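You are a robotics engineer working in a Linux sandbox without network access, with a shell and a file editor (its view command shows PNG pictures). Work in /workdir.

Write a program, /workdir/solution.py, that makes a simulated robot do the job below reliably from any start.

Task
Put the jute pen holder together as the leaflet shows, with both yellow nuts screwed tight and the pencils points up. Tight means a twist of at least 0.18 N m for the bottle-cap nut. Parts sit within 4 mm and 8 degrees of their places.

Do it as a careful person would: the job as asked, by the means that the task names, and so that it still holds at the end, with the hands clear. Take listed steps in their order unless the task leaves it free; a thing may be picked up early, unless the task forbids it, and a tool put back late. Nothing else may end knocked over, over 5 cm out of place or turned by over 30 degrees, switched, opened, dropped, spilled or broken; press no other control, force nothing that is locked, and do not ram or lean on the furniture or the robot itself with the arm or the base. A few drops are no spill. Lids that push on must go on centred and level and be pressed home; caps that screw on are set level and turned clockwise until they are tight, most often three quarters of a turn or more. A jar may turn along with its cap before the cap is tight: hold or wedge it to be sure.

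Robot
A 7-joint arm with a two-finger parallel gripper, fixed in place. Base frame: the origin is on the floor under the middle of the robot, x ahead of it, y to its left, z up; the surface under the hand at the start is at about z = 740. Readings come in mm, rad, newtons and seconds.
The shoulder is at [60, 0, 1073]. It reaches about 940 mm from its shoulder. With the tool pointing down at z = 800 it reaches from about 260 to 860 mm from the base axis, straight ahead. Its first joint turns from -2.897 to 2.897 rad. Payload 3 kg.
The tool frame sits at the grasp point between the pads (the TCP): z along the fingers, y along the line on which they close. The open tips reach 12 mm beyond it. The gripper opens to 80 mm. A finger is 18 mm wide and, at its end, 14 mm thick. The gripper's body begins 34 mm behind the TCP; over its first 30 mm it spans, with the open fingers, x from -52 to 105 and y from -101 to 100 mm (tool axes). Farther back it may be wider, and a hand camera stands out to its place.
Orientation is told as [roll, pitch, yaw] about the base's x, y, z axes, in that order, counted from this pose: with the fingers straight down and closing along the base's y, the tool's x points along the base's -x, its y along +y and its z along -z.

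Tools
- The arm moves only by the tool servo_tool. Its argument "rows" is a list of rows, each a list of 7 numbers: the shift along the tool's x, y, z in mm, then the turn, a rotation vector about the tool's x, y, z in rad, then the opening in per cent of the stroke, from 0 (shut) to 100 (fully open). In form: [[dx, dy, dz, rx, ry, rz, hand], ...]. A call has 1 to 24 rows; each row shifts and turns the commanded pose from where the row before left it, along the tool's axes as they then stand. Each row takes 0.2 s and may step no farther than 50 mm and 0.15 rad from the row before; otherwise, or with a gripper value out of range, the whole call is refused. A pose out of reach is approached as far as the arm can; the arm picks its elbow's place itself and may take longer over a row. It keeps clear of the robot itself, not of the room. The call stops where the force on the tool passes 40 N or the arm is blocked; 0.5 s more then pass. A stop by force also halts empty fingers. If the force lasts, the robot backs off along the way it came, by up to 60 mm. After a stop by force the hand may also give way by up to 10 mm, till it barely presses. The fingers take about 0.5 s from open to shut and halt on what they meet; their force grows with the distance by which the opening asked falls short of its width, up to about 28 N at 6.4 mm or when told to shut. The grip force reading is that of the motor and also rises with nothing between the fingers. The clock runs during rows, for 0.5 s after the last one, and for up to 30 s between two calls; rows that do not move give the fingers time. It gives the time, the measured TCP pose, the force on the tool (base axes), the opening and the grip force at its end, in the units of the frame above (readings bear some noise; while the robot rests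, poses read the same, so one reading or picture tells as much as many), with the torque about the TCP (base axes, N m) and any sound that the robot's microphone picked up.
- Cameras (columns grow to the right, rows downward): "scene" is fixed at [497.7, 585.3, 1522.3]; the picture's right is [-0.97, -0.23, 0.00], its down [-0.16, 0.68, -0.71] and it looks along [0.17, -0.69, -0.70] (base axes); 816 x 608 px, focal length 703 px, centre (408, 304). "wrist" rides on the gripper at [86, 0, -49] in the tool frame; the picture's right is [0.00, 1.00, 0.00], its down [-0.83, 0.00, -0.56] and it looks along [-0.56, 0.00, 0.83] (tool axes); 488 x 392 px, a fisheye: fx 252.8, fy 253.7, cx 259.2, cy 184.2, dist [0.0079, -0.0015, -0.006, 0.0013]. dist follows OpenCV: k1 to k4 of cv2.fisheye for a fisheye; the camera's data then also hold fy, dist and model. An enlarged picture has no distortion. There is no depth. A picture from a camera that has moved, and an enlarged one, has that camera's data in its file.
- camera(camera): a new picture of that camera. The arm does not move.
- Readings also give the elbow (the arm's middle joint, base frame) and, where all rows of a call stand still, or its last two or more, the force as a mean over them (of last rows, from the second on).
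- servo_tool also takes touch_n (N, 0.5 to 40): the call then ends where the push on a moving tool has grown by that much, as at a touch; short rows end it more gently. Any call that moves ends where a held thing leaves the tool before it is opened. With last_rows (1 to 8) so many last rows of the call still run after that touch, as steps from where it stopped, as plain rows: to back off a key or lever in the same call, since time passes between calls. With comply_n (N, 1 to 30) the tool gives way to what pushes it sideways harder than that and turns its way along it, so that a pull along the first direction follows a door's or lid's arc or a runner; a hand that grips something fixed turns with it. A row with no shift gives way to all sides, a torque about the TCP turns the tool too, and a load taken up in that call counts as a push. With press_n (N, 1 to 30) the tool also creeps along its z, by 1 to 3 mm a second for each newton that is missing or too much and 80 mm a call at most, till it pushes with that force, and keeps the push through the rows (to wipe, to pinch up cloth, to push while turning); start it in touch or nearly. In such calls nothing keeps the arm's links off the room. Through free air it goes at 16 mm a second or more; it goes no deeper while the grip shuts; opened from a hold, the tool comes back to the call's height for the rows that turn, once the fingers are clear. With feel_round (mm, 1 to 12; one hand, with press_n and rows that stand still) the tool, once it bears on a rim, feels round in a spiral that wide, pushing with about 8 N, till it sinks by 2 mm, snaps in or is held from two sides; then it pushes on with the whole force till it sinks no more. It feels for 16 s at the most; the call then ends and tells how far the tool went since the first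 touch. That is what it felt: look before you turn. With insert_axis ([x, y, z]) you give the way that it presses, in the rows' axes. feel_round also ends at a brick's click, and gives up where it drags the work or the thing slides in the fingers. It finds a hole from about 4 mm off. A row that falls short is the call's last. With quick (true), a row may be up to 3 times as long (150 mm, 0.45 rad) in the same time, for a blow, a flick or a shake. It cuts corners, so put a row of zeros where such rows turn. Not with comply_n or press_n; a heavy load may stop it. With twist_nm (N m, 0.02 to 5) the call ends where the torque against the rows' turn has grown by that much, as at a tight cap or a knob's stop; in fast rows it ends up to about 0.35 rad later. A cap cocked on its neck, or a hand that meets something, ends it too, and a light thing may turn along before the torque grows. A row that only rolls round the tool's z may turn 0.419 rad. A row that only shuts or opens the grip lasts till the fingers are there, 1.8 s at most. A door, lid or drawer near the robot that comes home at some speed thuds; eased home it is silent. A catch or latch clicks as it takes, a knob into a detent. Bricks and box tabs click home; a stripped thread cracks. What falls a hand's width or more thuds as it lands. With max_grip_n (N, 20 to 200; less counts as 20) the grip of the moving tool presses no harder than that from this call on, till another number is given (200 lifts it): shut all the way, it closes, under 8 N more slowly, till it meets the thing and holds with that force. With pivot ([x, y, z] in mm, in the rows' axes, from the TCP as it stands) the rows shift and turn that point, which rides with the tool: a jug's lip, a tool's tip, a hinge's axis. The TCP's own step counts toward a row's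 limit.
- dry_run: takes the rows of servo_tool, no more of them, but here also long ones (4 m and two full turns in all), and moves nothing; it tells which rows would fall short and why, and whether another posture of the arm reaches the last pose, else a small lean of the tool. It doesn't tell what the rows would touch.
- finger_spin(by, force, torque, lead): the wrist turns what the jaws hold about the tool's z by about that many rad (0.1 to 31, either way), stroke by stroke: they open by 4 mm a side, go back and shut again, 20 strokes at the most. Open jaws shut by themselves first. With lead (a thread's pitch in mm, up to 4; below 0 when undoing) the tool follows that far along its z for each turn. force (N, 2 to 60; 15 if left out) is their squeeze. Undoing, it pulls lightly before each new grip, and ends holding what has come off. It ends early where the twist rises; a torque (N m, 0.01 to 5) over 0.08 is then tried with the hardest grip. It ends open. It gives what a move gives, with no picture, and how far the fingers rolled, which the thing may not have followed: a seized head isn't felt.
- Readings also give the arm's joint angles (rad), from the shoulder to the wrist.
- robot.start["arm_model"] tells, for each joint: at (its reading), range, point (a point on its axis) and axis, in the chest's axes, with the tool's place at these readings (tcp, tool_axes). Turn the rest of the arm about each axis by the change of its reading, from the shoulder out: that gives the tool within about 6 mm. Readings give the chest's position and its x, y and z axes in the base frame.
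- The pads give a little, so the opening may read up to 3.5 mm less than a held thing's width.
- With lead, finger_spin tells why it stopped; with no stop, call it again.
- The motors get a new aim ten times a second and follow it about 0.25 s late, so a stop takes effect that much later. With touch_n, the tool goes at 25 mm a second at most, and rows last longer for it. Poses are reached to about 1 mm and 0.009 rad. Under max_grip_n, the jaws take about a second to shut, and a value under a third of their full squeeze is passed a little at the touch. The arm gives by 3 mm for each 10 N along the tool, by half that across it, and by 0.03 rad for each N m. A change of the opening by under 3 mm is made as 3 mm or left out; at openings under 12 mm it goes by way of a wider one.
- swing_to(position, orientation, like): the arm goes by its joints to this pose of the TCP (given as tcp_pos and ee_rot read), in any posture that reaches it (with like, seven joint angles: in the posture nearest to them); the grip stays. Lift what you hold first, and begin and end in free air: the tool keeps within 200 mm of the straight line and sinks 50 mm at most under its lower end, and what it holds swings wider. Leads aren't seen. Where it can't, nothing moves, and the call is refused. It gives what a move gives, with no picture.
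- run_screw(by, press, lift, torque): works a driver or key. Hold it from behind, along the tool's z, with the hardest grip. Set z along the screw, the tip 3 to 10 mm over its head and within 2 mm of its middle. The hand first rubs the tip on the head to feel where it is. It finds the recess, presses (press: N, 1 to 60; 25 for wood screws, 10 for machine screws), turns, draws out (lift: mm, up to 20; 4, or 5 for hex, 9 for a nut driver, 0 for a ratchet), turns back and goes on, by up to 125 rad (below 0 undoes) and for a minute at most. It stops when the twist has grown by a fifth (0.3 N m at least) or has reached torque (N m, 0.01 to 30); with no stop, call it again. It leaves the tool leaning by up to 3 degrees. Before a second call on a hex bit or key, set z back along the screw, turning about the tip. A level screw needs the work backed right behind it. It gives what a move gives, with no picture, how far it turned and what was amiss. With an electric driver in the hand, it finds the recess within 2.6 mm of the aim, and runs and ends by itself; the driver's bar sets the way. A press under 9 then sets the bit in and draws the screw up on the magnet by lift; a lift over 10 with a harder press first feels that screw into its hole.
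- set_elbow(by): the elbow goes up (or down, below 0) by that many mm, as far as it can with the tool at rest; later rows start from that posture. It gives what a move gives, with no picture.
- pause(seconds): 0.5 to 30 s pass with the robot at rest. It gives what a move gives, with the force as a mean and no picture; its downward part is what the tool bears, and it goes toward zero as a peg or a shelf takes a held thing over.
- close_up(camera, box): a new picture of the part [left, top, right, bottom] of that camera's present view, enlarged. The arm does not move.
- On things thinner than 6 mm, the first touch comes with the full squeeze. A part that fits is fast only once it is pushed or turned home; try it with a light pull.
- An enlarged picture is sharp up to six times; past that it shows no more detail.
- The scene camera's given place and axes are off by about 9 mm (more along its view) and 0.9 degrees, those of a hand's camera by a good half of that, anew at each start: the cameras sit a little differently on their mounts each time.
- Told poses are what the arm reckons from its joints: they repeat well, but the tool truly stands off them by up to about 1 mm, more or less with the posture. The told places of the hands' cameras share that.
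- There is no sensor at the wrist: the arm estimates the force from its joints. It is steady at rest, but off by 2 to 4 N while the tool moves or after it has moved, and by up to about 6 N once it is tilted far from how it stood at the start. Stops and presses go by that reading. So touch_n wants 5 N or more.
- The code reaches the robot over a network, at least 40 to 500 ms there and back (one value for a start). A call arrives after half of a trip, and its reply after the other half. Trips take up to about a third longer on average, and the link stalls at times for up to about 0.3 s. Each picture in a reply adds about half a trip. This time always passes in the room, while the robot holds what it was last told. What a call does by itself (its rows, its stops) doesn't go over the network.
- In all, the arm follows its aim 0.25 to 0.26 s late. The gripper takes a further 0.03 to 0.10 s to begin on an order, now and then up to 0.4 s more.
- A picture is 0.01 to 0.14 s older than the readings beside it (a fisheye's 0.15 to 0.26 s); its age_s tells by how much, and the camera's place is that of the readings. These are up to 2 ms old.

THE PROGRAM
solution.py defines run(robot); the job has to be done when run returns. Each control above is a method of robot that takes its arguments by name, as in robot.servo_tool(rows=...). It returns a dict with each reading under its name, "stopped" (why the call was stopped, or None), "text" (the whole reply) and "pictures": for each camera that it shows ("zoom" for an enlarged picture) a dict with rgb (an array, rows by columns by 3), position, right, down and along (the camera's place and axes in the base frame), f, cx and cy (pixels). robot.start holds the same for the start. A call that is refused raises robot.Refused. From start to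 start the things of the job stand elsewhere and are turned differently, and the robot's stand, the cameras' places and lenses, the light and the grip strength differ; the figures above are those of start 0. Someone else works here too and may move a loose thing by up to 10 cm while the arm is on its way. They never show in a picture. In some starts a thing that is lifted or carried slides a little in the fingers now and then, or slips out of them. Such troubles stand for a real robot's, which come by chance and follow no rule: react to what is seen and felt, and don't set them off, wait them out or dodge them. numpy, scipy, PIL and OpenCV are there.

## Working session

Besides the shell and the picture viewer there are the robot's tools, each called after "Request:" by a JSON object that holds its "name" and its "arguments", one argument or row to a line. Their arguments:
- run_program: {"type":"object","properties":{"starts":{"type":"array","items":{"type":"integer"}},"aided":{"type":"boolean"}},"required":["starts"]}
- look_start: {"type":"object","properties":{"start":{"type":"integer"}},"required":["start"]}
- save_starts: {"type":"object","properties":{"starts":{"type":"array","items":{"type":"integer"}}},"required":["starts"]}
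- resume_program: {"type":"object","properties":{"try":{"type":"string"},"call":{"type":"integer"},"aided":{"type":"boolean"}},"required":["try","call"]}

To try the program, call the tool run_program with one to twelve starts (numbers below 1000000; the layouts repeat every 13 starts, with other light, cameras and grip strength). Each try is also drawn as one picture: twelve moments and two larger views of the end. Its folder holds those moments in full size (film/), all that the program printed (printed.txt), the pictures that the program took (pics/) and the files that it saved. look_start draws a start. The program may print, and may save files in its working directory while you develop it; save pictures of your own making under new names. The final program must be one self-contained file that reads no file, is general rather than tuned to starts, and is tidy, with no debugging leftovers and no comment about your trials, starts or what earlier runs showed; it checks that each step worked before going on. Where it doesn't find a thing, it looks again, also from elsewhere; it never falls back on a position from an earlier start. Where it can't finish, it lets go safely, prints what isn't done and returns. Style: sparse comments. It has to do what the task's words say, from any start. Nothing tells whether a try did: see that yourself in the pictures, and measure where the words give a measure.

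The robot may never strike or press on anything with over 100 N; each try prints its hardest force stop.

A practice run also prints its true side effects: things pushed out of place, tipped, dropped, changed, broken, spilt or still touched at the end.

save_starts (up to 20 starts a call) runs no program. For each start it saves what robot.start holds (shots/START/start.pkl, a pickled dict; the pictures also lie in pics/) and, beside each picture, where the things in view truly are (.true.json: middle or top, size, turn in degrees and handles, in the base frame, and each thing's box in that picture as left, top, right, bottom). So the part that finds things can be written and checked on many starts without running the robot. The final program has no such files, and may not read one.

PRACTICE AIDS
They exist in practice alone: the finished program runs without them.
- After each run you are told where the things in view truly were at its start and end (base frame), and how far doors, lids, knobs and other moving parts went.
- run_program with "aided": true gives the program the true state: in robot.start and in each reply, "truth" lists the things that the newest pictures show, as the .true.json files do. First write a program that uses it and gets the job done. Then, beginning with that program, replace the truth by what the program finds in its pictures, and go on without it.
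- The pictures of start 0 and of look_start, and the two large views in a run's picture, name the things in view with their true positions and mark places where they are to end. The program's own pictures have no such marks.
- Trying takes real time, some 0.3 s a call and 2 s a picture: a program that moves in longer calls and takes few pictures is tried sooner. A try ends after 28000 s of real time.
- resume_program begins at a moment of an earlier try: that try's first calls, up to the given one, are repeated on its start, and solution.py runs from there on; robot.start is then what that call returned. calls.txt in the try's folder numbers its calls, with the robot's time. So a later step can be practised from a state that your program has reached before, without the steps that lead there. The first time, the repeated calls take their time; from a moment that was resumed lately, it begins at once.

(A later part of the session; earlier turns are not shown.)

```bash
cd /workdir && head -c 600 runs/063_start439/calls.txt; ls runs/063_start439/pics | tail -8; cat runs/063_start439/pics/$(ls runs/063_start439/pics | grep json | tail -1); echo; cat src/h_plan.py | sed -n '/^def plan_strokes/,$p'; sed -n '/^class Kinematics/,/^class [A-JL-Z]/p' src/a_core.py; cat build.sh; cat src/z_dev.py
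```

```text
1 4.8 s swing_to
2 5.7 s servo_tool
3 7.0 s servo_tool
4 7.2 s camera
5 9.2 s swing_to
6 10.1 s servo_tool
7 11.4 s servo_tool
8 11.6 s camera
9 13.6 s swing_to
10 14.5 s servo_tool
11 15.8 s servo_tool
12 16.0 s camera
13 19.0 s servo_tool
14 19.2 s camera
15 22.5 s servo_tool
16 22.7 s camera
17 25.1 s servo_tool
18 25.3 s camera
19 28.5 s servo_tool
20 28.6 s close_up
21 28.9 s close_up
22 30.5 s servo_tool
23 30.8 s close_up
24 31.1 s close_up
25 46.9 s swing_to
26 47.8 s servo_tool
27 49.1 s servo_tool
28 49.3 s close_up
29 49.7 s close_up
30 53.0 s swing_to
31 53.9 s servo_tool
32 55.2 s251_zoom.json
251_zoom.png
255_zoom.json
255_zoom.png
261_zoom.json
261_zoom.png
265_zoom.json
265_zoom.png
{"position": [783.1, 3.7, 887.1], "right": [-0.7006, -0.7135, -0.0029], "down": [-0.5118, 0.4997, 0.6988], "along": [-0.4971, 0.4911, -0.7153], "f": 864.9, "cx": 223.3, "cy": 207.8, "age_s": 0.251}
def plan_strokes(kin, world, nut, seat):
    """The stance that allows the longest turns of a nut in its seat, or None."""
    site = Site(kin, world, nut, seat, (4, 3), 60)
    best, limit = None, 14
    for grasp in sorted(grasps("nut")[0], key=lambda g: g.cost):
        stance = grasp.cost + 2 < limit and site.stroke(site.stances(grasp, ROUND), grasp.width)
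        if stance and grasp.cost + stance.cost < limit:
            best, limit = stance, grasp.cost + stance.cost
    return best
class Kinematics:
    def __init__(self, start):
        model = start["arm_model"]
        chest = Pose(start["chest position"], np.array(start["chest axes"]).T)
        self.at = np.array(model["at"])
        self.range = np.array(model["range"])
        self.range[3, 0] = 0.45
        self.points = chest(model["point"])
        self.axes = unit(np.array(model["axis"]) @ chest.R.T)
        self.tool = reading_pose(start)
        self.shoulder = self.points[0]

    def forward(self, q):
        """The tool's pose and each joint's point and axis."""
        R, t = np.eye(3), np.zeros(3)
        points, axes = np.empty((7, 3)), np.empty((7, 3))
        for i in range(7):
            points[i], axes[i] = R @ self.points[i] + t, R @ self.axes[i]
            turn = rot(self.axes[i] * (q[i] - self.at[i]))
            t = t + R @ (self.points[i] - turn @ self.points[i])
            R = R @ turn
        return Pose(t, R) * self.tool, points, axes

    def solve(self, goal, q, margin=0.04, steps=40):
        """Joint angles near q that reach the goal, or None."""
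        q = np.array(q, float)
        low, high = self.range[:, 0] + margin, self.range[:, 1] - margin
        for _ in range(steps):
            pose, points, axes = self.forward(q)
            error = np.r_[(goal.p - pose.p) / 300, rotvec(goal.R @ pose.R.T)]
            if np.abs(error).max() < 1e-3:
                return q
            jacobian = np.vstack([np.cross(axes, pose.p - points).T / 300, axes.T])
            free = np.ones(7, bool)
            for _ in range(3):
                part = jacobian * free
                step = part.T @ np.linalg.solve(part @ part.T + 1e-3 * np.eye(6), error)
                stuck = ((q <= low) & (step < 0)) | ((q >= high) & (step > 0))
                if not stuck.any():
                    break
                free &= ~stuck
            q = np.clip(q + step * min(1, 0.4 / max(np.abs(step).max(), 1e-9)), low, high)
        return None

    def azimuth(self, point):
        return np.arctan2(point[1] - self.shoulder[1], point[0] - self.shoulder[0])

    def slack(self, goal):
        """How much farther (mm) the arm could stretch or fold at this pose."""
        x, y, z = goal.inv()(self.shoulder)
        length = np.hypot(np.hypot(x, y) - WRIST_OFFSET, z + WRIST_LENGTH)
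        return min(ARM_STRETCHED - length, length - ARM_FOLDED)

    def posture(self, goal):
        """Joint angles with the elbow up that reach the goal, or None."""
        if self.slack(goal) < 0:
            return None
        azimuth = self.azimuth(goal((0, 0, -WRIST_LENGTH)))
        roll = wrap(azimuth - np.arctan2(-goal.R[0, 1], goal.R[1, 1]) + 0.78) - 0.78
        return self.solve(goal, [azimuth, 0, 0, 2.1, 0, 1.0, np.clip(roll, -3.5, 1.95)])

    def strain(self, q):
        """Grows as a joint nears its limit or the wrist straightens."""
        room = np.minimum(q - self.range[:, 0], self.range[:, 1] - q)
        return 8 * np.maximum(0, 0.25 - np.delete(room, 3)).sum() + 4 * max(0, 0.35 - abs(q[5]))

    def limbs(self, q):
        """Middles of balls that cover elbow, forearm and wrist."""
        tool, points, axes = self.forward(q)
        elbow, wrist = points[3], points[5]
        return np.vstack([np.linspace(elbow, wrist, 5), elbow + np.outer(SIDES, 60 * axes[3]),
                          np.linspace((elbow + wrist) / 2 + 50 * axes[5], wrist + 72 * axes[5], 3),
                          tool([(0, 0, -200), (0, 0, -250)])])
#!/bin/bash
# build.sh [state.pkl|-] [experiment.py]
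cd /workdir; cat src/[a-x]_*.py src/z_dev.py > solution.py
if [ -n "$1" ] && [ "$1" != "-" ]; then python - "$1" >> solution.py <<'P'
import sys,base64,zlib,re
print('_RESUME=(%d,%r)'%(int(re.findall(r'state(\d+)',sys.argv[1])[0]),base64.b64encode(zlib.compress(open(sys.argv[1],'rb').read())).decode()))
P
fi
[ -n "$2" ] && cat "$2" >> solution.py
python -c "import ast;ast.parse(open('/workdir/solution.py').read())" && echo built


# ================================================================ DEV HOOKS
import pickle as _pk, base64 as _b64, traceback as _tb, time as _time, zlib as _zl, os as _os
np.set_printoptions(precision=2, suppress=True, linewidth=200)
_LOG = []; _S = dict(calls=0, clock=0.0, job=None, n=0)
def _log(*a):
    _LOG.append(f"[{_S['calls']:4d} {_S['clock']:6.1f}] " + " ".join(str(x) for x in a))
    with open("log.txt", "a") as f: f.write(_LOG[-1] + "\n")
class _Robot:
    def __init__(s, r): s._r = r; s.start = r.start; s.Refused = r.Refused
    def __getattr__(s, name):
        if name.startswith("__"): raise AttributeError(name)
        def call(**k):
            _S["calls"] += 1
            try: rep = getattr(s._r, name)(**k)
            except s._r.Refused as e:
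                _log("REFUSED", name, str(e)[:200]); raise
            _S["clock"] = rep.get("clock", _S["clock"]); _S["last"] = rep
            if rep.get("stopped") and "as was asked" not in rep["stopped"]: _log("  stopped:", rep["stopped"][:150], "F", rep.get("force"), "T", rep.get("torque"))
            for line in rep.get("text", "").split("\n"):
                if "sound" in line.lower() or "heard" in line.lower(): _log("  SOUND", line[:150])
            return rep
        return call
def _draw(view, thing, others, tag):
    im = np.ascontiguousarray(np.clip(view.rgb, 0, 255).astype(np.uint8)[..., ::-1]) if not hasattr(view, "_im") else view._im
    o = Outline(view, view.camera, thing, [view.hand, *others], 1.5)
    if len(o.uv):
        o.scan(1.0, 14); o.match(np.zeros(len(o.uv)), 0.4)
        for uv, w, of, s in zip(o.uv, o.weight, o.offset, o.scale):
            ok = w > 0.12 and abs(of / s) < np.hypot(.4, .8 / s)
            cv2.circle(im, (int(round(uv[0] * 16)), int(round(uv[1] * 16))), 18, (255, 80, 0) if ok else (255, 0, 255), -1, cv2.LINE_AA, 4)
    view._im = im; view._k = getattr(view, "_k", 0) + 1
    cv2.putText(im, tag, (4, 14 * view._k), 0, .45, (0, 0, 0), 3); cv2.putText(im, tag, (4, 14 * view._k), 0, .45, (255, 255, 255), 1)
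    cv2.imwrite(f"f{view._call:04d}.jpg", im)
_match = match
def match(thing, views, frame, sigma, others, *a, **k):
    t = _time.process_time(); seen, share = _match(thing, views, frame, sigma, others, *a, **k)
    if views[0].dist is None:
        d = frame.inv() * seen.pose * thing.pose.inv() * frame
        _log(f"    fit {thing.kind:14s} sh {share:.2f} d", d.p, "deg", np.degrees(rotvec(d.R)).round(1), f"{_time.process_time() - t:.1f}s")
        for t in _S.get("last", {}).get("truth") or []:
            c = seen.pose(np.array(_MID[thing.kind])) if thing.kind in _MID else None
            if c is not None and np.linalg.norm(c - t["centre"]) < 14 and thing.kind.split()[-1] in t["name"]: _log("        truth err", c - t["centre"], "tilt", t["tilt"], "mine", round(np.degrees(seen.pose.lean), 1))
        if len(views) == 1: _draw(views[0], seen, others, f"{views[0]._call} {thing.kind} {share:.2f}")
        else: _S["views"] = views
        _FITS.append((views[0]._call, thing.kind, (thing.pose.p, thing.pose.R), (frame.p, frame.R), sigma, [(o.kind, o.pose.p, o.pose.R) for o in others], a, k))
    return seen, share
_MID = {k: (0, 0, h / 2) for k, h in {"base": 66, "tall can": 117, "short can": 70, "reel": 34, "yoke": 5, "nut": 15, "red bangle": 12, "green bangle": 12, "orange divider": 56, "blue divider": 56, "red pencil": 135, "yellow pencil": 135, "blue pencil": 135}.items()}
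_FITS = []; _VIEWS = {}
_wrist = Eyes.wrist
def _w(self, picture):
    v = _wrist(self, picture); v._call = _S["calls"]
    _VIEWS[v._call] = dict(jpg=cv2.imencode(".jpg", np.asarray(picture["rgb"])[..., :3], [cv2.IMWRITE_JPEG_QUALITY, 97, cv2.IMWRITE_JPEG_SAMPLING_FACTOR, cv2.IMWRITE_JPEG_SAMPLING_FACTOR_444])[1].tobytes(), pic={k: x for k, x in picture.items() if k != "rgb"}, tool=(v.tool.p, v.tool.R), width=v.width, corr=self.correction.copy(), gains=self.gains.copy())
    return v
Eyes.wrist = _w
def _hook(cls, name, after=None, before=None):
    f = getattr(cls, name)
    def g(self, *a, **k):
        if before: before(self, *a, **k)
        r = f(self, *a, **k)
        if after: after(self, r, *a, **k)
        return r
    setattr(cls, name, g)
def _hd(job, p): return round(np.degrees(wrap(np.arctan2(-p.R[0, 1], p.R[1, 1]) - job.world.base.pose.yaw)))
def _save(job, tag):
    rob = job.arm.robot; rd = job.arm.reading
    job.arm.robot = job.eyes.robot = None; job.arm.reading = {k: v for k, v in rd.items() if k not in ("pictures", "truth")}
    st = dict(arm={k: v for k, v in job.arm.__dict__.items()}, eyes={k: v for k, v in job.eyes.__dict__.items() if k not in ("arm", "lens")},
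              world=job.world.__dict__, held=(job.mover.held, 0), scout={k: v for k, v in job.scout.__dict__.items() if k not in ("arm", "eyes", "mover", "world", "confirmed")}, todo=[[(str(s), *s.seat.p) for s in leaflet()].index((str(t), *t.seat.p)) for t in job.left], own={k: v for k, v in job.__dict__.items() if k not in ("arm", "eyes", "world", "mover", "scout", "left", "fitted_by", "skipped", "shaken")},
              lens={k: v for k, v in job.eyes.lens.__dict__.items() if k != "rgb"})
    _pk.dump(_plain(st), open(f"state{_S['calls']:04d}.pkl", "wb"))
    job.arm.robot = job.eyes.robot = rob; job.arm.reading = rd
    _log("STATE", tag)
def _plain(o):
    if isinstance(o, Thing): return ("@T", o.kind, _plain(o.pose), None if o.kind in SHAPES else _plain(o.solids))
    if isinstance(o, Step): return None
    if isinstance(o, (Pose, Solid, Kinematics, Grasp)): return ("@O", type(o).__name__, _plain({k: v for k, v in o.__dict__.items() if k != "cloud"}))
    if isinstance(o, dict): return {k: _plain(v) for k, v in o.items()}
    if isinstance(o, (list, tuple)): return type(o)(_plain(v) for v in o)
    return o
def _rich(o):
    if isinstance(o, tuple) and o and isinstance(o[0], str) and o[0] == "@T": return Thing(o[1], SHAPES[o[1]] if o[3] is None else _rich(o[3]), _rich(o[2]))
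    if isinstance(o, tuple) and o and isinstance(o[0], str) and o[0] == "@O":
        x = object.__new__(globals()[o[1]]); x.__dict__.update(_rich(o[2])); return x
    if isinstance(o, dict): return {k: _rich(v) for k, v in o.items()}
    if isinstance(o, (list, tuple)): return type(o)(_rich(v) for v in o)
    return o
def _restore(robot, blob):
    st = _rich(_pk.loads(blob)); job = object.__new__(Job)
    job.arm = object.__new__(Arm); job.arm.__dict__.update(st["arm"]); job.arm.robot = robot
    job.eyes = object.__new__(Eyes); job.eyes.__dict__.update(st["eyes"]); job.eyes.robot = robot; job.eyes.arm = job.arm
    job.eyes.lens = object.__new__(View); job.eyes.lens.__dict__.update(st["lens"]); job.eyes.lens.rgb = np.zeros((392, 488, 3))
    job.world = World(740); job.world.__dict__.update(st["world"])
    job.mover = Mover(job.arm, job.eyes, job.world); job.mover.held, _ = st["held"]
    job.scout = Scout(job.arm, job.eyes, job.mover, job.world); job.scout.__dict__.update(st["scout"])
    job.left = [leaflet()[i] for i in st["todo"]] if "todo" in st else leaflet()[st["done"] if "done" in st else 18 - st["left"]:]; job.__dict__.update(st["own"])
    job.skipped, job.shaken = [], []; job.fitted_by = {s.kind: s for s in leaflet()[:max(2, 22 - len(job.left))] if s.verb == "fit"}
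    return job
def _stock(self, r, *a, **k):
    F = self.frame.inv()
    _log("stock table", round(self.world.table, 2), "clutter", len(self.world.clutter), "wall", self.world.walls[0].solids[0].pose.p[0], "corr", self.eyes.correction * [1, 1, 1, 1e3, 1e3, 1e3])
    _log("   ", "; ".join(f"{t.kind} {middle(t)[:2].round(1)}" for t in [self.world.base] + self.world.loose))
_hook(Scout, "take_stock", _stock)
_hook(Job, "do", before=lambda self, step: (_log("=== STEP", step, step.seat.p), self.surveyed and _save(self, step.kind)))
_hook(Scout, "survey", lambda self, r: (setattr(_S["job"], "surveyed", True), _save(_S["job"], "surveyed")))
def _chosen(self, r, things, step):
    if not r: return
    th, g, p, direct = r
    _log(f"  plan{'' if direct else ' STOPOVER'} c{g.cost:.1f}+{p.cost:.1f} w{g.width} at", g.pose((0, 0, 3)).round(), f"tilt {np.degrees(np.arcsin(-g.pose.R[2, 0])):.0f} pick hd {_hd(self, p.pose)} roll {np.degrees(p.pose.R[2, 1]):.0f} op {p.opening} rm {p.room:.1f} slack {self.arm.kin.slack(p.pose):.0f}")
_hook(Job, "choose", _chosen)
_hook(Job, "place", before=lambda self, step, p: _log(f"  put seat {step.seat.p} c{p.cost:.1f} hd {_hd(self, p.pose)} op {p.opening} rm {p.room:.1f} lift {p.lift}"))
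_hook(Job, "stroke", lambda self, r, *a: _log(f"  twist {'T' if r else '-' if a[-1] else '.'}"))
_hook(Job, "hover", before=lambda self, th, p, _: p.stroke and _log(f"  strokes c{p.cost:.1f} hd {_hd(self, p.pose)} tilt {np.degrees(np.arcsin(-p.pose.R[2, 0])):.0f} op {p.opening} rm {p.room:.1f} stroke {np.degrees(p.stroke):.0f}"))
_hook(Job, "take", lambda self, r, *a: _log("  taken width", self.arm.width))
_hook(Job, "dislodge", lambda self, r, th: _log("  DRAGGED", th.kind))
_hook(Job, "blockers", lambda self, r, *a: _log("  blockers", [t.kind for t in r]))
_hook(Job, "take", before=lambda self, *a: (a[-1] is None or a[-1].any()) and _log("  sideways", a[-1]))
_hook(Job, "sight", lambda self, r, step, gate, **k: _log(f"  sight {gate} foot {self.foot():.1f} offset", r))
_hook(Job, "note_touch", before=lambda self, h, c: _log(f"  touch error {h - self.foot():.1f}"))
_hook(Job, "pass_gate", lambda self, r, *a: _log(f"  passed foot {self.foot():.1f}"))
_hook(Job, "lower", lambda self, r, *a: _log(f"  lowered foot {self.foot():.1f}", "F", self.arm.reading["force"]))
_hook(Job, "trace", lambda self, r, *a: _log("  traced", r))
_hook(Job, "tighten", lambda self, r, step: _log("  tight after", round(np.degrees(step.turned))))
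_hook(Scout, "search", before=lambda self, *a: _log("  SEARCH", *a))
_hook(Scout, "candidates", lambda self, r, chart, kind, *a: _S["job"].surveyed and _log("    candidates", kind, [(round(float(m), 2), middle(t).round().astype(int).tolist()) for m, t in r[:5]], "TRUTH", [(t["centre"], t["yaw"], t["tilt"]) for t in _S["last"].get("truth") or [] if all(w in t["name"] for w in kind.split())]))
def _truth(kind): return [(t["centre"], t["yaw"], t["tilt"]) for t in _S["last"].get("truth") or [] if all(w in t["name"] for w in kind.split())]
def _confirmed(self, r, guesses):
    th = self.world.loose[-1] if r else guesses[0]
    _log("  CONFIRM", r, th.kind, middle(th).round(1), "tilt", round(np.degrees(np.arccos(np.clip(th.pose.R[2, 2], -1, 1)))), "TRUTH", _truth(th.kind))
    for v in _S.pop("views", []): _draw(v, th, self.world.around(middle(th), th), f"{v._call} {th.kind} {r}")
_hook(Scout, "confirm", _confirmed)
_plan = Job.plan
def _timed(self, thing, *steps, rough=False):
    t = _time.process_time(); r = _plan(self, thing, *steps, rough=rough)
    if rough or _time.process_time() - t > 8: _log(f"  planning rough={rough} {bool(r)} {_time.process_time() - t:.1f}s")
    return r
Job.plan = _timed
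def _moved(self, r, *poses, **k):
    e = self.pose.p - poses[-1].p
    if "touch_n" in k or "twist_nm" in k or np.linalg.norm(e) > 2.2: _log("      move", "ok" if r else "STOP", "err", e, "mrad", (rotvec(self.pose.R @ poses[-1].R.T) * 1e3).round(), "F", self.reading["force"], "touch" if "touch_n" in k else f"T {self.reading['torque']}" if "twist_nm" in k else "")
_hook(Arm, "move", _moved)
def _gripped(self, r, *a, **k):
    job = _S["job"]
    _log("      grip", a, "->", self.width, self.reading["grasp_force"], "F", self.reading["force"], *(("T", self.reading["torque"], "off", self.pose.p - self.aim.p) if job.left and job.left[0].verb == "tighten" else ()))
_hook(Arm, "grip", _gripped)
_hook(Arm, "swing", lambda self, r, pose, q: r and np.abs(q - self.joints).max() > 0.08 and _log("      SWING posture off", (self.joints - q).round(2)))
_si = Setback.__init__
def _sb(self, *a):
    _si(self, *a); _log("!!! SETBACK", *a)
    if "way" in a[0] or "reach" in a[0] or "met" in a[0]: _log("      at", _S["job"].arm.pose.p, "q", _S["job"].arm.joints)
    n = len(_S["job"].left); _S[n] = _S.get(n, 0) + 1
    if _S[n] > _LIM[0] or _S["clock"] > _LIM[1]: raise KeyboardInterrupt("dev abort")
_hook(Job, "recover", before=lambda self: isinstance(_sys.exc_info()[1], Setback) or _log("!!! SETBACK (error)", _tb.format_exc()[-900:]))
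import sys as _sys
Setback.__init__ = _sb
_RESUME = None; _LIM = [6, 2000]
def _experiment(job): job.assemble(); job.stand_back()
def run(robot):
    robot = _Robot(robot)
    try:
        if _RESUME:
            _S["calls"] = _RESUME[0]; job = _restore(robot, _zl.decompress(_b64.b64decode(_RESUME[1])))
        else: job = Job(robot)
        _S["job"] = job; _experiment(job)
    except BaseException:
        _log(_tb.format_exc()[-1200:]); print(_tb.format_exc()[-400:])
    _pk.dump((_VIEWS, _FITS), open("fits.pkl", "wb"))
    print("calls", _S["calls"], "clock", _S["clock"], "left", len(job.left), "setbacks", len([l for l in _LOG if "SETBACK" in l]))
```

```bash
cd /workdir && sed -n '1,/^def plan_strokes/p' src/h_plan.py
```

```text
# ---------------------------------------------------------------- choosing grasps

PAD = 3.0
EYE = np.array([86.0, 0.0, -49.0])
ROUND = np.arange(0, 360, 10) * DEG
TWOFOLD = np.array([0, np.pi])
TILTS = (0, 10, 18, 25, 32, 40, 47, 54, -10, -20, -30, -38, -46, -54)
HAND_POINTS = np.vstack([solid.edges(EZ, 25)[0] for solid in HAND])


class Grasp:
    """The tool's pose in a part's frame, with the pads' middle at a point of it."""

    def __init__(self, point, width, tilt, yaw=0, roll=0, cost=0.0):
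        axes = tool_axes(yaw * DEG, tilt * DEG, roll * DEG)
        self.pose = Pose(np.array(point, float) - axes[:, 2] * PAD, axes)
        self.width, self.cost = width, cost + 0.4 * (tilt / 20) ** 2 + 0.1 * abs(roll)


def over(floor, tilt):
    """The lowest height of the pads' middle that keeps the tips off a floor."""
    return floor + 10.6 * np.cos(tilt * DEG) + 8.5 * abs(np.sin(tilt * DEG))


def off_table(height, tilt):
    """The pads' offset from a thin part that lies on its side, with the tips just bearing on the table."""
    return np.sign(tilt) * (height - over(-3, 90 - abs(tilt)))


def round_grasps(width, heights):
    """Across a round part: by its middle, or a little short of it where the hand leans far."""
    return [Grasp((-np.sign(t) * short, 0, max(h, over(0, t))), width, t, cost=c + 0.6 * short)
            for t in TILTS for h, c in heights for short in ((0, 5) if abs(t) > 28 else (0,))]


def grasps(kind):
    """The ways to hold a part, the turns about its axis that leave it the same, and how it may be rocked."""
    if kind.endswith("can"):
        top = TALL if kind == "tall can" else SHORT
        return round_grasps(50, [(top - 17, 0), (top - 8, 2), (top / 2, 2)]), ROUND, (0, 6, -6)
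    if kind == "reel":
        return round_grasps(26, [(20, 0), (26, 2), (32, 5)]), ROUND, (0, 8, -8, 16, -16)
    if kind == "nut":
        from_below = [Grasp((0, 0, NUT - h), 30, t, cost=-12) for t, h in ((130, 13.5), (126, 17), (-144, 15))]
        return round_grasps(30, [(0, 0), (17, 4)]) + from_below, ROUND, (0, 7, -7, 14, -14)
    if kind.endswith("bangle"):
        return round_grasps(60, [(0, 0)]), ROUND, (0,)
    if kind == "yoke":
        # The cradle's supports are as wide as the yoke, so the tips must not reach down beside them.
        holds = (42, 68, -8, 0), (44, 68, -2, 1.5), (52, 68, -1, 3), (79, 32, -8, 0), (79, 32, -2, 1.5)
        return [Grasp((x, 0, max(4, over(floor, t))), width, t, yaw=180, roll=r, cost=x / 30 + c)
                for x, width, floor, c in holds for t in (0, 8, 16, 25, 34) for r in (0, -5, 5, -10, 10)
                if width * np.tan(abs(r) * DEG) < 7], TWOFOLD, (0,)
    if kind.endswith("divider"):
        holds = [(t, DIVIDER - depth, c) for t in TILTS for depth, c in ((5, 0), (1, 1.5))]
        faces = [Grasp((x, 0, h), 4, t, cost=c + 0.5 + abs(x - 13 * np.sign(-t or 1)) / 13 + 3 * (abs(x) > 13))
                 for x in (0, 13, -13, 19, -19) for t, h, c in holds]
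        edges = [Grasp((0, 0, h), 50, t, yaw=90 + skew, cost=c + abs(skew) / 5)
                 for skew in (0, 11, -11) for t, h, c in holds]
        lying = [Grasp((0, off_table(2, t), DIVIDER - 8), 50, t, yaw=90, cost=3) for t in (56, 66, -44, -54, -66)]
        return faces + edges + lying, TWOFOLD, (0,)
    return [Grasp((x, 0, z), 7, t, cost=c + abs(z - 72) / 10 + abs(t - 54) / 40 - 0.4 * (t / 20) ** 2)
            for z in (62, 72, 82) for t in (46, 54, 62, 70, -68, -78)
            for x, c in ((0, 0), (-3 * np.sign(t), 1), (off_table(3.5, t), 6))], np.arange(0, 360, 6) * DEG, (0,)


def pinches(kind):
    """Where a part can be taken at all: a point, the axis that the pads close on, and the width there."""
    if kind.endswith("can"):
        top = TALL if kind == "tall can" else SHORT
        return [((0, 0, z), "y", 50) for z in (top - 15, top - 5, top / 2, 10)] + [((0, 23, top - 6), "y", 4)]
    if kind == "reel":
        return [((0, 0, z), "y", 26) for z in (17, 30, 5)] + [((0, 0, REEL / 2), "z", REEL)]
    if kind == "nut":
        return [((0, 0, z), "y", 30) for z in (11, 4)] + [((0, 0, NUT / 2), "z", NUT)]
    if kind.endswith("bangle"):
        return [((0, 0, 8), "y", 60), ((0, 28, 7), "y", 4), ((0, 28, BANGLE / 2), "z", BANGLE)]
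    if kind == "yoke":
        return [*(((x, 0, 3), "y", 68 if x < 66 else 32) for x in (0, 25, 55, 79, 112)),
                *(((x, y, YOKE / 2), "z", YOKE) for x, y in ((0, 24), (58, 26), (58, -26), (85, 0), (112, 0)))]
    if kind.endswith("divider"):
        return [((0, 0, 48), "x", 50), ((0, 0, 20), "x", 40), ((0, 0, 28), "z", DIVIDER),
                *(((x, 0, z), "y", 4) for x, z in ((0, 50), (18, 50), (13, 28), (13, 7)))]
    return [((0, 0, z), "y", 7) for z in (65, 85, 45, 105, 20)]


def rough_grasps(kind):
    """Ways to get hold of an awkwardly placed part, down to the very corners of the pads."""
    found = []
    for rank, (point, line, width) in enumerate(pinches(kind)):
        corner = 8 + (width / 12 if kind.endswith(("can", "bangle")) else 0)
        shifts = (0, 0), (0, 6), (7, 6), (-7, 6), (corner, corner), (-corner, corner)
        for side, angle, (x, back) in itertools.product((0, 180), range(-170, 170, 17), shifts):
            turns = {"x": (angle, 90 + side, 0), "y": (angle, side, 0), "z": (0, angle, 90 - side)}[line]
            grasp = Grasp(point, width, *turns)
            grasp.pose = grasp.pose * Pose((x, 0, -back))
            grasp.cost = rank + min(grasp.cost, 4) + 0.03 * (x * x + back * back)
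            found += [grasp] * (side == 0 or line == "z" or any(point[:2]))
    return found


def clearance(solids, tool, points):
    x, y, z = tool.coordinates(points)
    close = (np.abs(x - 25) < 95) & (np.abs(y) < 120) & (np.abs(z + 80) < 105)
    near = np.column_stack([x[close], y[close], z[close]])
    return min([12.0] + [solid.distance(near).min() for solid in solids if len(near)])


def way_out(tool):
    """Upwards, in the plane between the pads."""
    return unit(EZ - tool.R[:, 1] * tool.R[2, 1])


def exits(thing, points):
    """The shifts that bring a flat part out from under whatever overhangs it, the shortest first."""
    own = thing.points()
    top = own[:, 2].max()
    points = points[np.linalg.norm(points - thing.pose.p, axis=1) < 200]
    above, beside = cKDTree(points[points[:, 2] > top + 1, :2]), points[points[:, 2] < top + 1]
    if np.ptp(own[:, 2]) > 16 or thing.kind == "yoke" or above.query(own[:, :2])[0].min() > 3:
        return [np.zeros(3)]
    found = []
    for angle in ROUND:
        for shift in np.outer(range(3, 100, 3), rot(EZ * angle) @ EX):
            if len(beside) and thing.distance(beside - shift).min() < 1.5:
                break
            if above.query((own + shift)[:, :2])[0].min() > 4:
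                found.append(shift)
                break
    return sorted(found, key=np.linalg.norm) or [np.zeros(3)]


class Stance:
    """A pose of the tool on a part, how wide the fingers may open there, and what speaks against it."""

    def __init__(self, pose, spin, cost):
        self.pose, self.spin, self.cost = pose, spin, cost
        self.opening = self.room = self.joints = self.step = self.exit = None
        self.lift = self.stroke = 0


class Site:
    """Where a part is to be taken or left."""

    def __init__(self, kin, world, thing, pose, gaps, hover):
        self.kin, self.world, self.thing, self.pose = kin, world, thing, pose
        self.gaps, self.hover = gaps, hover
        self.hard, self.low, self.tall = world.obstacles(pose.p, thing)
        self.exits = [np.zeros(3)]

    def stances(self, grasp, spins, rocks=(0,), lift=0):
        """Stances within reach, the handiest first."""
        found = []
        rises = self.pose.R[2] @ Rotation.from_rotvec(np.outer(spins, EZ)).as_matrix() @ grasp.pose.R
        downward = (rises[:, 2] < -0.15) & (np.abs(rises[:, 1]) < 0.45 + 0.01 * max(rocks))
        for spin, rock in itertools.product(spins[downward], rocks):
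            tool = self.pose.up(lift) * Pose(R=rot(EZ * spin)) * grasp.pose
            middle, axes = tool(EZ * PAD), rot(np.cross(tool.R[:, 1], EZ) * rock * DEG) @ tool.R
            tool = Pose(middle - axes[:, 2] * PAD, axes)
            slack = self.kin.slack(tool)
            if slack > 0:
                heading = np.arctan2(-tool.R[0, 1], tool.R[1, 1])
                cost = 0.25 * abs(wrap(heading - self.kin.azimuth(tool.p))) + 0.25 * abs(rock)
                found.append(Stance(tool, spin, cost + 4 * np.exp(-slack / 15) + 4 * np.exp(-slack / 3)))
        return sorted(found, key=lambda stance: stance.cost)

    def slides(self, tool, width, shift):
        shares = np.linspace(1, 0, int(np.ceil(np.linalg.norm(shift) / 5)), endpoint=False)
        return self.kin.slack(tool.moved(shift)) > 0 and all(
            clearance(HAND + fingers(width), tool.moved(shift * share), self.hard) > 1.5 for share in shares)

    def admits(self, stance, width):
        """Checks a stance against the surroundings and the arm, and adds to its cost."""
        pose, table = stance.pose, self.world.table
        body = pose(HAND_POINTS)[:, 2].min() - table
        tips = pose([(x, y * (width / 2 + 19), 12) for x in (-7, 7) for y in SIDES])
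        if body < 2 or tips[:, 2].min() < table - 1.5:
            return False
        body = min(body, clearance(HAND, pose, self.hard))
        if body < 0.5:
            return False
        options = []
        for gap in self.gaps:
            opening = min(width + 2 * gap, 80)
            room = min(clearance(fingers(opening), pose.moved(way_out(pose) * h), self.hard) for h in (0, 9))
            options.append((0.3 * max(0, 3.5 - room) ** 2 + 0.3 * (self.gaps[0] - gap), opening, room))
            if room > 3.5:
                break
        cost, stance.opening, room = min(options)
        stance.room = min(room, body)
        q = stance.joints = self.kin.posture(pose) if room > 0 and self.kin.slack(pose.up(self.hover)) > 0 else None
        high = None if q is None else self.kin.solve(pose.up(self.hover), q)
        elbow_room = -1 if high is None else min(self.world.arm_room(self.kin.limbs(joints)) for joints in (q, high))
        if elbow_room < 0:
            return False
        cost += 0.1 * max(0, 30 - elbow_room)
        cost += 0.06 * max(0, 9 - body) ** 2 + 3 * (clearance(HAND, pose, self.tall) < 3)
        cost += 6 * (clearance(HAND + fingers(stance.opening), pose, self.low) < 3)
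        cost += 2 * self.world.hidden(pose.up(self.hover)(EYE), pose(EZ * PAD), self.thing)
        stance.exit = next((shift for shift in self.exits if self.slides(pose, width, shift)), None)
        cost += 7 * self.world.ill_luck(pose) + 8 * (stance.exit is None)
        stance.cost += cost + max(self.kin.strain(q), self.kin.strain(high))
        return True

    def best(self, stances, width, limit):
        best = None
        for stance in stances:
            if stance.cost >= limit:
                break
            if self.admits(stance, width) and stance.cost < limit:
                best, limit = stance, stance.cost
        return best

    def stroke(self, stances, width):
        """The best clockwise run of stances, told by its first one."""
        usable = {round(s.spin / DEG / 10) % 36: s for s in stances
                  if self.admits(s, width) and s.room > 2.5 and s.cost < 6}
        best = None
        for first, stance in usable.items():
            run = [stance]
            while len(run) < 15 and (first - len(run)) % 36 in usable:
                run.append(usable[(first - len(run)) % 36])
                if np.abs(run[-1].joints - run[-2].joints).max() > 0.6:
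                    break
                cost = np.mean([s.cost for s in run]) + 25 / (len(run) - 1)
                if len(run) > 4 and (not best or cost < best[0]):
                    best = cost, stance, (len(run) - 1) * 10 * DEG
        if best:
            cost, stance, stance.stroke = best
            stance.cost = cost
            return stance


class Target(Site):
    """Where a part is to be left. Where the hand cannot follow it down, it may drop by so much."""

    def __init__(self, kin, world, thing, step):
        super().__init__(kin, world, thing, world.base.pose * step.seat, (4, 3), 60)
        self.step, self.host, self.drop = step, world.mounted(step.host), step.drop
        self.spins = grasps(thing.kind)[1]

    def lifts(self, grasp):
        if not self.host:
            return range(0, self.drop + 1, 4)
        points = self.host.points()
        for lift in range(0, self.drop + 1, 2):
            tool = self.pose.up(lift) * grasp.pose
            if clearance(HAND, tool, points) > 2.5 and clearance(fingers(grasp.width), tool, points) > 1:
                return [lift]
        return []

    def stance(self, grasp, limit):
        for lift in self.lifts(grasp):
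            extra = self.step.cost + lift * (0.12 if self.host else 0.5)
            put = extra < limit and self.best(self.stances(grasp, self.spins, lift=lift), grasp.width, limit - extra)
            if put:
                put.step, put.lift, put.cost = self.step, lift, put.cost + extra
                return put
        return None


def plan_put(targets, grasp, limit=90):
    """The best stance for leaving a part at one of these targets, or None."""
    best = None
    for target in targets:
        best = target.stance(grasp, best.cost - 0.3 if best else limit) or best
    return best


def plan_move(kin, world, thing, targets=(), rough=False):
    """The best grasp for taking a part, to one of the targets if any are given, with its stance, or None."""
    family, spins, rocks = grasps(thing.kind)
    if rough:
        family, spins, rocks = rough_grasps(thing.kind), spins[::1 + len(spins) // 30], (0, 15, -15, 30, -30)
    here = Site(kin, world, thing, thing.pose, (7, 5, 3), 50)
    here.exits = exits(thing, here.hard)
    own = part(thing.kind, Pose()).points()
    best, limit = None, 40
    for grasp in sorted(family, key=lambda g: g.cost):
        stances = grasp.cost < limit and here.stances(grasp, spins, rocks)
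        if stances and clearance(HAND + fingers(grasp.width + 10), grasp.pose, own) >= 2:
            pick = here.best(stances, grasp.width, limit - grasp.cost)
            put = pick and (plan_put(targets, grasp, limit - grasp.cost - pick.cost) if targets else Stance(None, 0, 0))
            if put:
                best, limit = (grasp, pick), grasp.cost + pick.cost + put.cost
    return best


def plan_drag(kin, world, thing):
    """A stance of the shut fingers on top of a part, with the shift that draws it into the open, or None."""
    own = thing.points()
    centre, (spreads, axes) = own.mean(0), np.linalg.eigh(np.cov(own.T))
    site = Site(kin, world, thing, Pose(centre), (0,), 50)
    beside = site.hard[thing.distance(site.hard) < 70]
    toward, shifts = unit(world.free_spot(thing, kin.shoulder) - centre), []
    for angle in ROUND:
        way = np.outer(range(0, 64, 4), rot(EZ * angle) @ EX)
        rooms = np.array([thing.distance(beside - shift).min(initial=2) for shift in way])
        shifts.append(way[np.minimum.accumulate(rooms) > rooms[0] - 1][-1])
    site.exits = sorted((shift for shift in shifts if np.linalg.norm(shift) > 15),
                        key=lambda shift: -shift @ toward - np.linalg.norm(shift))
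    for aim in centre + np.outer((0, -1.5, 1.5), axes[:, 2] * np.sqrt(spreads[2])):
        site.pose, best = Pose(own[np.argmax(own[:, 2] - np.linalg.norm((own - aim)[:, :2], axis=1))]), None
        for grasp in sorted((Grasp((0, 0, over(0, tilt)), 0, tilt) for tilt in TILTS), key=lambda g: g.cost):
            best = site.best(site.stances(grasp, ROUND), 0, best.cost - 1 if best else 40) or best
        if best and best.exit is not None:
            return best
    return None


def plan_strokes(kin, world, nut, seat):
```

```bash
cd /workdir && cat > solution.py <<'E'
def run(robot):
    s = robot.start
    print(s.get("text", "")[:1500])
    print({k: v for k, v in s.items() if k not in ("pictures", "text", "truth")})
E
```

```text
(no output)
```

Request:
{"name": "resume_program", "arguments": {
  "try": "063_start439",
  "call": 237
}}

```text
start 439: the program ran to its end; ended at 410 s after 0 calls; force stops 0; side effects: none; picture: runs/064_start439/film.png
truly, at the start (base frame, mm): marble pen holder base middle [713.0, 172.0, 773.0], turned -94.0 degrees; tall twine-wound can middle [779.0, 463.0, 798.0], turned -134.0 degrees; short twine-wound can middle [672.0, 370.0, 775.0], turned -139.0 degrees; white cotton reel middle [712.0, 465.0, 757.0], turned 104.0 degrees; white cotton reel middle [490.0, 102.0, 757.0], turned 65.0 degrees; plywood yoke middle [843.0, 174.0, 758.0], turned -90.0 degrees; red bangle middle [531.0, 211.0, 746.0], turned 150.0 degrees; green bangle middle [643.0, -58.0, 746.0], turned 71.0 degrees; green bangle middle [579.0, 96.0, 746.0], turned -2.0 degrees; red bangle middle [500.0, -89.0, 746.0], turned 122.0 degrees; orange divider middle [805.0, 379.0, 772.0], turned -90.0 degrees; blue divider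 middle [849.0, 379.0, 772.0], turned -90.0 degrees; red colouring pencil middle [820.0, -46.0, 758.0], turned -180.0 degrees; yellow colouring pencil middle [854.0, -45.0, 758.0], turned 0.0 degrees; blue colouring pencil middle [782.0, -46.0, 758.0], turned 0.0 degrees; bottle-cap nut middle [522.0, 457.0, 747.0], turned -154.0 degrees
truly, at the end (base frame, mm): marble pen holder base middle [713.0, 172.0, 773.0], turned -95.0 degrees; tall twine-wound can middle [731.0, 204.0, 816.0], turned -107.0 degrees; short twine-wound can middle [726.0, 138.0, 793.0], turned -154.0 degrees; plywood yoke middle [730.0, 170.0, 794.0], turned -95.0 degrees; red bangle middle [531.0, 211.0, 746.0], turned 150.0 degrees; red bangle middle [500.0, -89.0, 746.0], turned 122.0 degrees; orange divider middle [805.0, 379.0, 772.0], turned -90.0 degrees; blue divider middle [849.0, 379.0, 772.0], turned -90.0 degrees; red colouring pencil middle [820.0, -46.0, 758.0], turned -180.0 degrees; yellow colouring pencil middle [854.0, -45.0, 758.0], turned 0.0 degrees; blue colouring pencil middle [782.0, -46.0, 758.0], turned 0.0 degrees; bottle-cap nut middle [522.0, 457.0, 747.0], turned -154.0 degrees; pink poster colour jar middle [820.0, -206.0, 763.0], turned -90.0 degrees; pen holder leaflet middle [1036.0, 54.0, 873.0], turned -88.0 degrees; paint caddy middle [731.0, -296.0, 753.0], turned -90.0 degrees; orange poster colour jar middle [872.0, -251.0, 763.0], turned -90.0 degrees
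clock: 410.0
tcp_pos: [650.5, 78.0, 919.0]
ee_rot: [-1.838, -0.644, -2.925]
force: [0.8, -1.6, -1.2]
mean force: [0.98, -1.62, -1.21]
torque: [0.02, 0.13, 0.23]
grip_width: 38.6
grasp_force: 0.0
joint angles: [-0.827, 1.009, 0.698, 1.745, 1.016, 1.522, -3.342]
elbow: [302.9, -185.9, 1188.1]
joints allow a turn about the tool's z of: [5.411, -0.698]
chest position: [0.2, 0.1, 1073.0]
chest axes: [[1.0, 0.0, 0.0], [0.0, 1.0, 0.0], [0.0, 0.0, 1.0]]
hardest press of base, trunk or arm so far: 31 N
stops so far: 1
{'stopped': None, 'clock': 410.0, 'tcp_pos': [650.5, 78.0, 919.0], 'ee_rot': [-1.838, -0.644, -2.925], 'force': [0.8, -1.6, -1.2], 'mean force': [0.98, -1.62, -1.21], 'torque': [0.02, 0.13, 0.23], 'grip_width': 38.6, 'grasp_force': 0.0, 'joint angles': [-0.827, 1.009, 0.698, 1.745, 1.016, 1.522, -3.342], 'elbow': [302.9, -185.9, 1188.1], "joints allow a turn about the tool's z of": [5.411, -0.698], 'chest position': [0.2, 0.1, 1073.0], 'chest axes': [[1.0, 0.0, 0.0], [0.0, 1.0, 0.0], [0.0, 0.0, 1.0]], 'hardest press of base, trunk or arm so far': '31 N', 'stops so far': 1, 'arm_model': {'at': [0.00733, -0.45012, -0.03491, 2.53177, -0.0171, 1.06133, -0.01606], 'range': [[-2.86234, 2.86234], [-1.72788, 1.72788], [-2.86234, 2.86234], [0.10472, 3.03687], [-2.86234, 2.86234], [-0.57596, 3.12414], [-3.64774, 2.07694]], 'point': [[60.0, 0.0, 0.0], [60.0, 0.0, 0.0], [-77.5, -1.0, 284.5], [-3.2, -3.3, 320.4], [372.0, -10.6, 204.6], [372.0, -10.6, 204.6], [459.8, -11.9, 97.4]], 'axis': [[0.0, 0.0, 1.0], [-0.0074, 1.0, 0.0], [-0.4351, -0.0032, 0.9004], [0.024, 0.9996, 0.0152], [0.8722, -0.0135, -0.489], [0.0156, 0.9999, 0.0002], [-0.0015, 0.0002, -1.0]], 'slides': [False, False, False, False, False, False, False], 'tcp': [459.7, -11.9, -2.6], 'tool_axes': [[-1.0, -0.0004, 0.0015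], [-0.0004, 1.0, 0.0002], [-0.0015, 0.0002, -1.0]]}}
```

Request:
{"name": "resume_program", "arguments": {
  "try": "063_start439",
  "call": 238
}}

```text
start 439: the program ran to its end; ended at 427 s after 0 calls; force stops 0; side effects: none; picture: runs/065_start439/film.png
truly, at the start (base frame, mm): marble pen holder base middle [713.0, 172.0, 773.0], turned -94.0 degrees; tall twine-wound can middle [779.0, 463.0, 798.0], turned -134.0 degrees; short twine-wound can middle [672.0, 370.0, 775.0], turned -139.0 degrees; white cotton reel middle [712.0, 465.0, 757.0], turned 104.0 degrees; white cotton reel middle [490.0, 102.0, 757.0], turned 65.0 degrees; plywood yoke middle [843.0, 174.0, 758.0], turned -90.0 degrees; red bangle middle [531.0, 211.0, 746.0], turned 150.0 degrees; green bangle middle [643.0, -58.0, 746.0], turned 71.0 degrees; green bangle middle [579.0, 96.0, 746.0], turned -2.0 degrees; red bangle middle [500.0, -89.0, 746.0], turned 122.0 degrees; orange divider middle [805.0, 379.0, 772.0], turned -90.0 degrees; blue divider middle [849.0, 379.0, 772.0], turned -90.0 degrees; red colouring pencil middle [820.0, -46.0, 758.0], turned -180.0 degrees; yellow colouring pencil middle [854.0, -45.0, 758.0], turned 0.0 degrees; blue colouring pencil middle [782.0, -46.0, 758.0], turned 0.0 degrees; bottle-cap nut middle [522.0, 457.0, 747.0], turned -154.0 degrees
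truly, at the end (base frame, mm): marble pen holder base middle [713.0, 172.0, 773.0], turned -95.0 degrees; tall twine-wound can middle [731.0, 204.0, 816.0], turned -107.0 degrees; short twine-wound can middle [726.0, 138.0, 793.0], turned -154.0 degrees; plywood yoke middle [730.0, 170.0, 794.0], turned -95.0 degrees; red bangle middle [531.0, 211.0, 746.0], turned 150.0 degrees; green bangle middle [643.0, -58.0, 746.0], turned 71.0 degrees; red bangle middle [500.0, -89.0, 746.0], turned 122.0 degrees; orange divider middle [805.0, 379.0, 772.0], turned -90.0 degrees; blue divider middle [849.0, 379.0, 772.0], turned -90.0 degrees; red colouring pencil middle [820.0, -46.0, 758.0], turned -180.0 degrees; yellow colouring pencil middle [854.0, -45.0, 758.0], turned 0.0 degrees; blue colouring pencil middle [782.0, -46.0, 758.0], turned 0.0 degrees; bottle-cap nut middle [522.0, 457.0, 747.0], turned -154.0 degrees; pink poster colour jar middle [820.0, -206.0, 763.0], turned -90.0 degrees; pen holder leaflet middle [1036.0, 54.0, 873.0], turned -88.0 degrees; paint caddy middle [731.0, -296.0, 753.0], turned -90.0 degrees
clock: 427.3
tcp_pos: [651.5, 78.6, 979.4]
ee_rot: [-1.838, -0.644, -2.925]
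force: [0.4, -0.9, -0.9]
mean force: [0.58, -0.72, -0.9]
torque: [0.08, 0.27, 0.17]
grip_width: 38.6
grasp_force: 0.0
joint angles: [-0.874, 0.888, 0.757, 1.808, 1.07, 1.532, -3.285]
elbow: [284.9, -180.9, 1226.1]
joints allow a turn about the tool's z of: [5.411, -0.349]
chest position: [0.2, 0.1, 1073.0]
chest axes: [[1.0, 0.0, 0.0], [0.0, 1.0, 0.0], [0.0, 0.0, 1.0]]
hardest press of base, trunk or arm so far: 31 N
stops so far: 1
{'stopped': None, 'clock': 427.3, 'tcp_pos': [651.5, 78.6, 979.4], 'ee_rot': [-1.838, -0.644, -2.925], 'force': [0.4, -0.9, -0.9], 'mean force': [0.58, -0.72, -0.9], 'torque': [0.08, 0.27, 0.17], 'grip_width': 38.6, 'grasp_force': 0.0, 'joint angles': [-0.874, 0.888, 0.757, 1.808, 1.07, 1.532, -3.285], 'elbow': [284.9, -180.9, 1226.1], "joints allow a turn about the tool's z of": [5.411, -0.349], 'chest position': [0.2, 0.1, 1073.0], 'chest axes': [[1.0, 0.0, 0.0], [0.0, 1.0, 0.0], [0.0, 0.0, 1.0]], 'hardest press of base, trunk or arm so far': '31 N', 'stops so far': 1, 'arm_model': {'at': [0.00733, -0.45012, -0.03491, 2.53177, -0.0171, 1.06133, -0.01606], 'range': [[-2.86234, 2.86234], [-1.72788, 1.72788], [-2.86234, 2.86234], [0.10472, 3.03687], [-2.86234, 2.86234], [-0.57596, 3.12414], [-3.64774, 2.07694]], 'point': [[60.0, 0.0, 0.0], [60.0, 0.0, 0.0], [-77.5, -1.0, 284.5], [-3.2, -3.3, 320.4], [372.0, -10.6, 204.6], [372.0, -10.6, 204.6], [459.8, -11.9, 97.4]], 'axis': [[0.0, 0.0, 1.0], [-0.0074, 1.0, 0.0], [-0.4351, -0.0032, 0.9004], [0.024, 0.9996, 0.0152], [0.8722, -0.0135, -0.489], [0.0156, 0.9999, 0.0002], [-0.0015, 0.0002, -1.0]], 'slides': [False, False, False, False, False, False, False], 'tcp': [459.7, -11.9, -2.6], 'tool_axes': [[-1.0, -0.0004, 0.0015], [-0.0004, 1.0, 0.0002], [-0.0015, 0.0002, -1.0]]}}
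```

```bash
cd /workdir && cat > solution.py <<'E'
def run(robot):
    s = robot.start
    print(s.get("stopped"), "|", s.get("text", "")[:1500].replace("\n", "; "))
E
```

```text
(no output)
```

Request:
{"name": "resume_program", "arguments": {
  "try": "063_start439",
  "call": 235
}}

```text
start 439: the program ran to its end; ended at 405 s after 0 calls; force stops 0; side effects: none; picture: runs/066_start439/film.png
truly, at the start (base frame, mm): marble pen holder base middle [713.0, 172.0, 773.0], turned -94.0 degrees; tall twine-wound can middle [779.0, 463.0, 798.0], turned -134.0 degrees; short twine-wound can middle [672.0, 370.0, 775.0], turned -139.0 degrees; white cotton reel middle [712.0, 465.0, 757.0], turned 104.0 degrees; white cotton reel middle [490.0, 102.0, 757.0], turned 65.0 degrees; plywood yoke middle [843.0, 174.0, 758.0], turned -90.0 degrees; red bangle middle [531.0, 211.0, 746.0], turned 150.0 degrees; green bangle middle [643.0, -58.0, 746.0], turned 71.0 degrees; green bangle middle [579.0, 96.0, 746.0], turned -2.0 degrees; red bangle middle [500.0, -89.0, 746.0], turned 122.0 degrees; orange divider middle [805.0, 379.0, 772.0], turned -90.0 degrees; blue divider middle [849.0, 379.0, 772.0], turned -90.0 degrees; red colouring pencil middle [820.0, -46.0, 758.0], turned -180.0 degrees; yellow colouring pencil middle [854.0, -45.0, 758.0], turned 0.0 degrees; blue colouring pencil middle [782.0, -46.0, 758.0], turned 0.0 degrees; bottle-cap nut middle [522.0, 457.0, 747.0], turned -154.0 degrees
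truly, at the end (base frame, mm): marble pen holder base middle [713.0, 172.0, 773.0], turned -95.0 degrees; tall twine-wound can middle [731.0, 204.0, 816.0], turned -107.0 degrees; short twine-wound can middle [726.0, 138.0, 793.0], turned -154.0 degrees; plywood yoke middle [730.0, 170.0, 794.0], turned -95.0 degrees; red bangle middle [531.0, 211.0, 746.0], turned 150.0 degrees; green bangle middle [579.0, 96.0, 746.0], turned -2.0 degrees; red bangle middle [500.0, -89.0, 746.0], turned 122.0 degrees; orange divider middle [805.0, 379.0, 772.0], turned -90.0 degrees; blue divider middle [849.0, 379.0, 772.0], turned -90.0 degrees; red colouring pencil middle [820.0, -46.0, 758.0], turned -180.0 degrees; yellow colouring pencil middle [854.0, -45.0, 758.0], turned 0.0 degrees; blue colouring pencil middle [782.0, -46.0, 758.0], turned 0.0 degrees; bottle-cap nut middle [522.0, 457.0, 747.0], turned -154.0 degrees; bottle-cap nut middle [720.0, 66.0, 807.0], turned -37.0 degrees; pink poster colour jar middle [820.0, -206.0, 763.0], turned -90.0 degrees; pen holder leaflet middle [1036.0, 54.0, 873.0], turned -88.0 degrees
None | clock: 405.1; tcp_pos: [656.4, 77.1, 914.5]; ee_rot: [-1.838, -0.644, -2.925]; force: [1.3, -0.9, -0.8]; mean force: [1.21, -0.8, -0.57]; torque: [-0.04, 0.1, 0.35]; grip_width: 38.6; grasp_force: 0.0; joint angles: [-0.815, 1.03, 0.693, 1.716, 1.011, 1.525, -3.335]; elbow: [306.9, -184.9, 1181.1]; joints allow a turn about the tool's z of: [5.411, -0.698]; chest position: [0.2, 0.1, 1073.0]; chest axes: [[1.0, 0.0, 0.0], [0.0, 1.0, 0.0], [0.0, 0.0, 1.0]]; hardest press of base, trunk or arm so far: 31 N; stops so far: 1
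```

Request:
{"name": "resume_program", "arguments": {
  "try": "063_start439",
  "call": 236
}}

```text
start 439: the program ran to its end; ended at 408 s after 0 calls; force stops 0; side effects: none; picture: runs/067_start439/film.png
truly, at the start (base frame, mm): marble pen holder base middle [713.0, 172.0, 773.0], turned -94.0 degrees; tall twine-wound can middle [779.0, 463.0, 798.0], turned -134.0 degrees; short twine-wound can middle [672.0, 370.0, 775.0], turned -139.0 degrees; white cotton reel middle [712.0, 465.0, 757.0], turned 104.0 degrees; white cotton reel middle [490.0, 102.0, 757.0], turned 65.0 degrees; plywood yoke middle [843.0, 174.0, 758.0], turned -90.0 degrees; red bangle middle [531.0, 211.0, 746.0], turned 150.0 degrees; green bangle middle [643.0, -58.0, 746.0], turned 71.0 degrees; green bangle middle [579.0, 96.0, 746.0], turned -2.0 degrees; red bangle middle [500.0, -89.0, 746.0], turned 122.0 degrees; orange divider middle [805.0, 379.0, 772.0], turned -90.0 degrees; blue divider middle [849.0, 379.0, 772.0], turned -90.0 degrees; red colouring pencil middle [820.0, -46.0, 758.0], turned -180.0 degrees; yellow colouring pencil middle [854.0, -45.0, 758.0], turned 0.0 degrees; blue colouring pencil middle [782.0, -46.0, 758.0], turned 0.0 degrees; bottle-cap nut middle [522.0, 457.0, 747.0], turned -154.0 degrees
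truly, at the end (base frame, mm): marble pen holder base middle [713.0, 172.0, 773.0], turned -95.0 degrees; tall twine-wound can middle [731.0, 204.0, 816.0], turned -107.0 degrees; short twine-wound can middle [726.0, 138.0, 793.0], turned -154.0 degrees; plywood yoke middle [730.0, 170.0, 794.0], turned -95.0 degrees; red bangle middle [531.0, 211.0, 746.0], turned 150.0 degrees; green bangle middle [579.0, 96.0, 746.0], turned -2.0 degrees; red bangle middle [500.0, -89.0, 746.0], turned 122.0 degrees; orange divider middle [805.0, 379.0, 772.0], turned -90.0 degrees; blue divider middle [849.0, 379.0, 772.0], turned -90.0 degrees; red colouring pencil middle [820.0, -46.0, 758.0], turned -180.0 degrees; yellow colouring pencil middle [854.0, -45.0, 758.0], turned 0.0 degrees; blue colouring pencil middle [782.0, -46.0, 758.0], turned 0.0 degrees; bottle-cap nut middle [522.0, 457.0, 747.0], turned -154.0 degrees; pink poster colour jar middle [820.0, -206.0, 763.0], turned -90.0 degrees; pen holder leaflet middle [1036.0, 54.0, 873.0], turned -88.0 degrees; paint caddy middle [731.0, -296.0, 753.0], turned -90.0 degrees
None | clock: 407.6; tcp_pos: [652.5, 77.9, 917.0]; ee_rot: [-1.838, -0.644, -2.925]; force: [1.3, -1.9, -1.5]; mean force: [1.25, -1.61, -1.41]; torque: [0.02, 0.16, 0.34]; grip_width: 38.6; grasp_force: 0.0; joint angles: [-0.822, 1.018, 0.696, 1.735, 1.014, 1.522, -3.341]; elbow: [303.9, -184.9, 1185.1]; joints allow a turn about the tool's z of: [5.411, -0.698]; chest position: [0.2, 0.1, 1073.0]; chest axes: [[1.0, 0.0, 0.0], [0.0, 1.0, 0.0], [0.0, 0.0, 1.0]]; hardest press of base, trunk or arm so far: 31 N; stops so far: 1
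```

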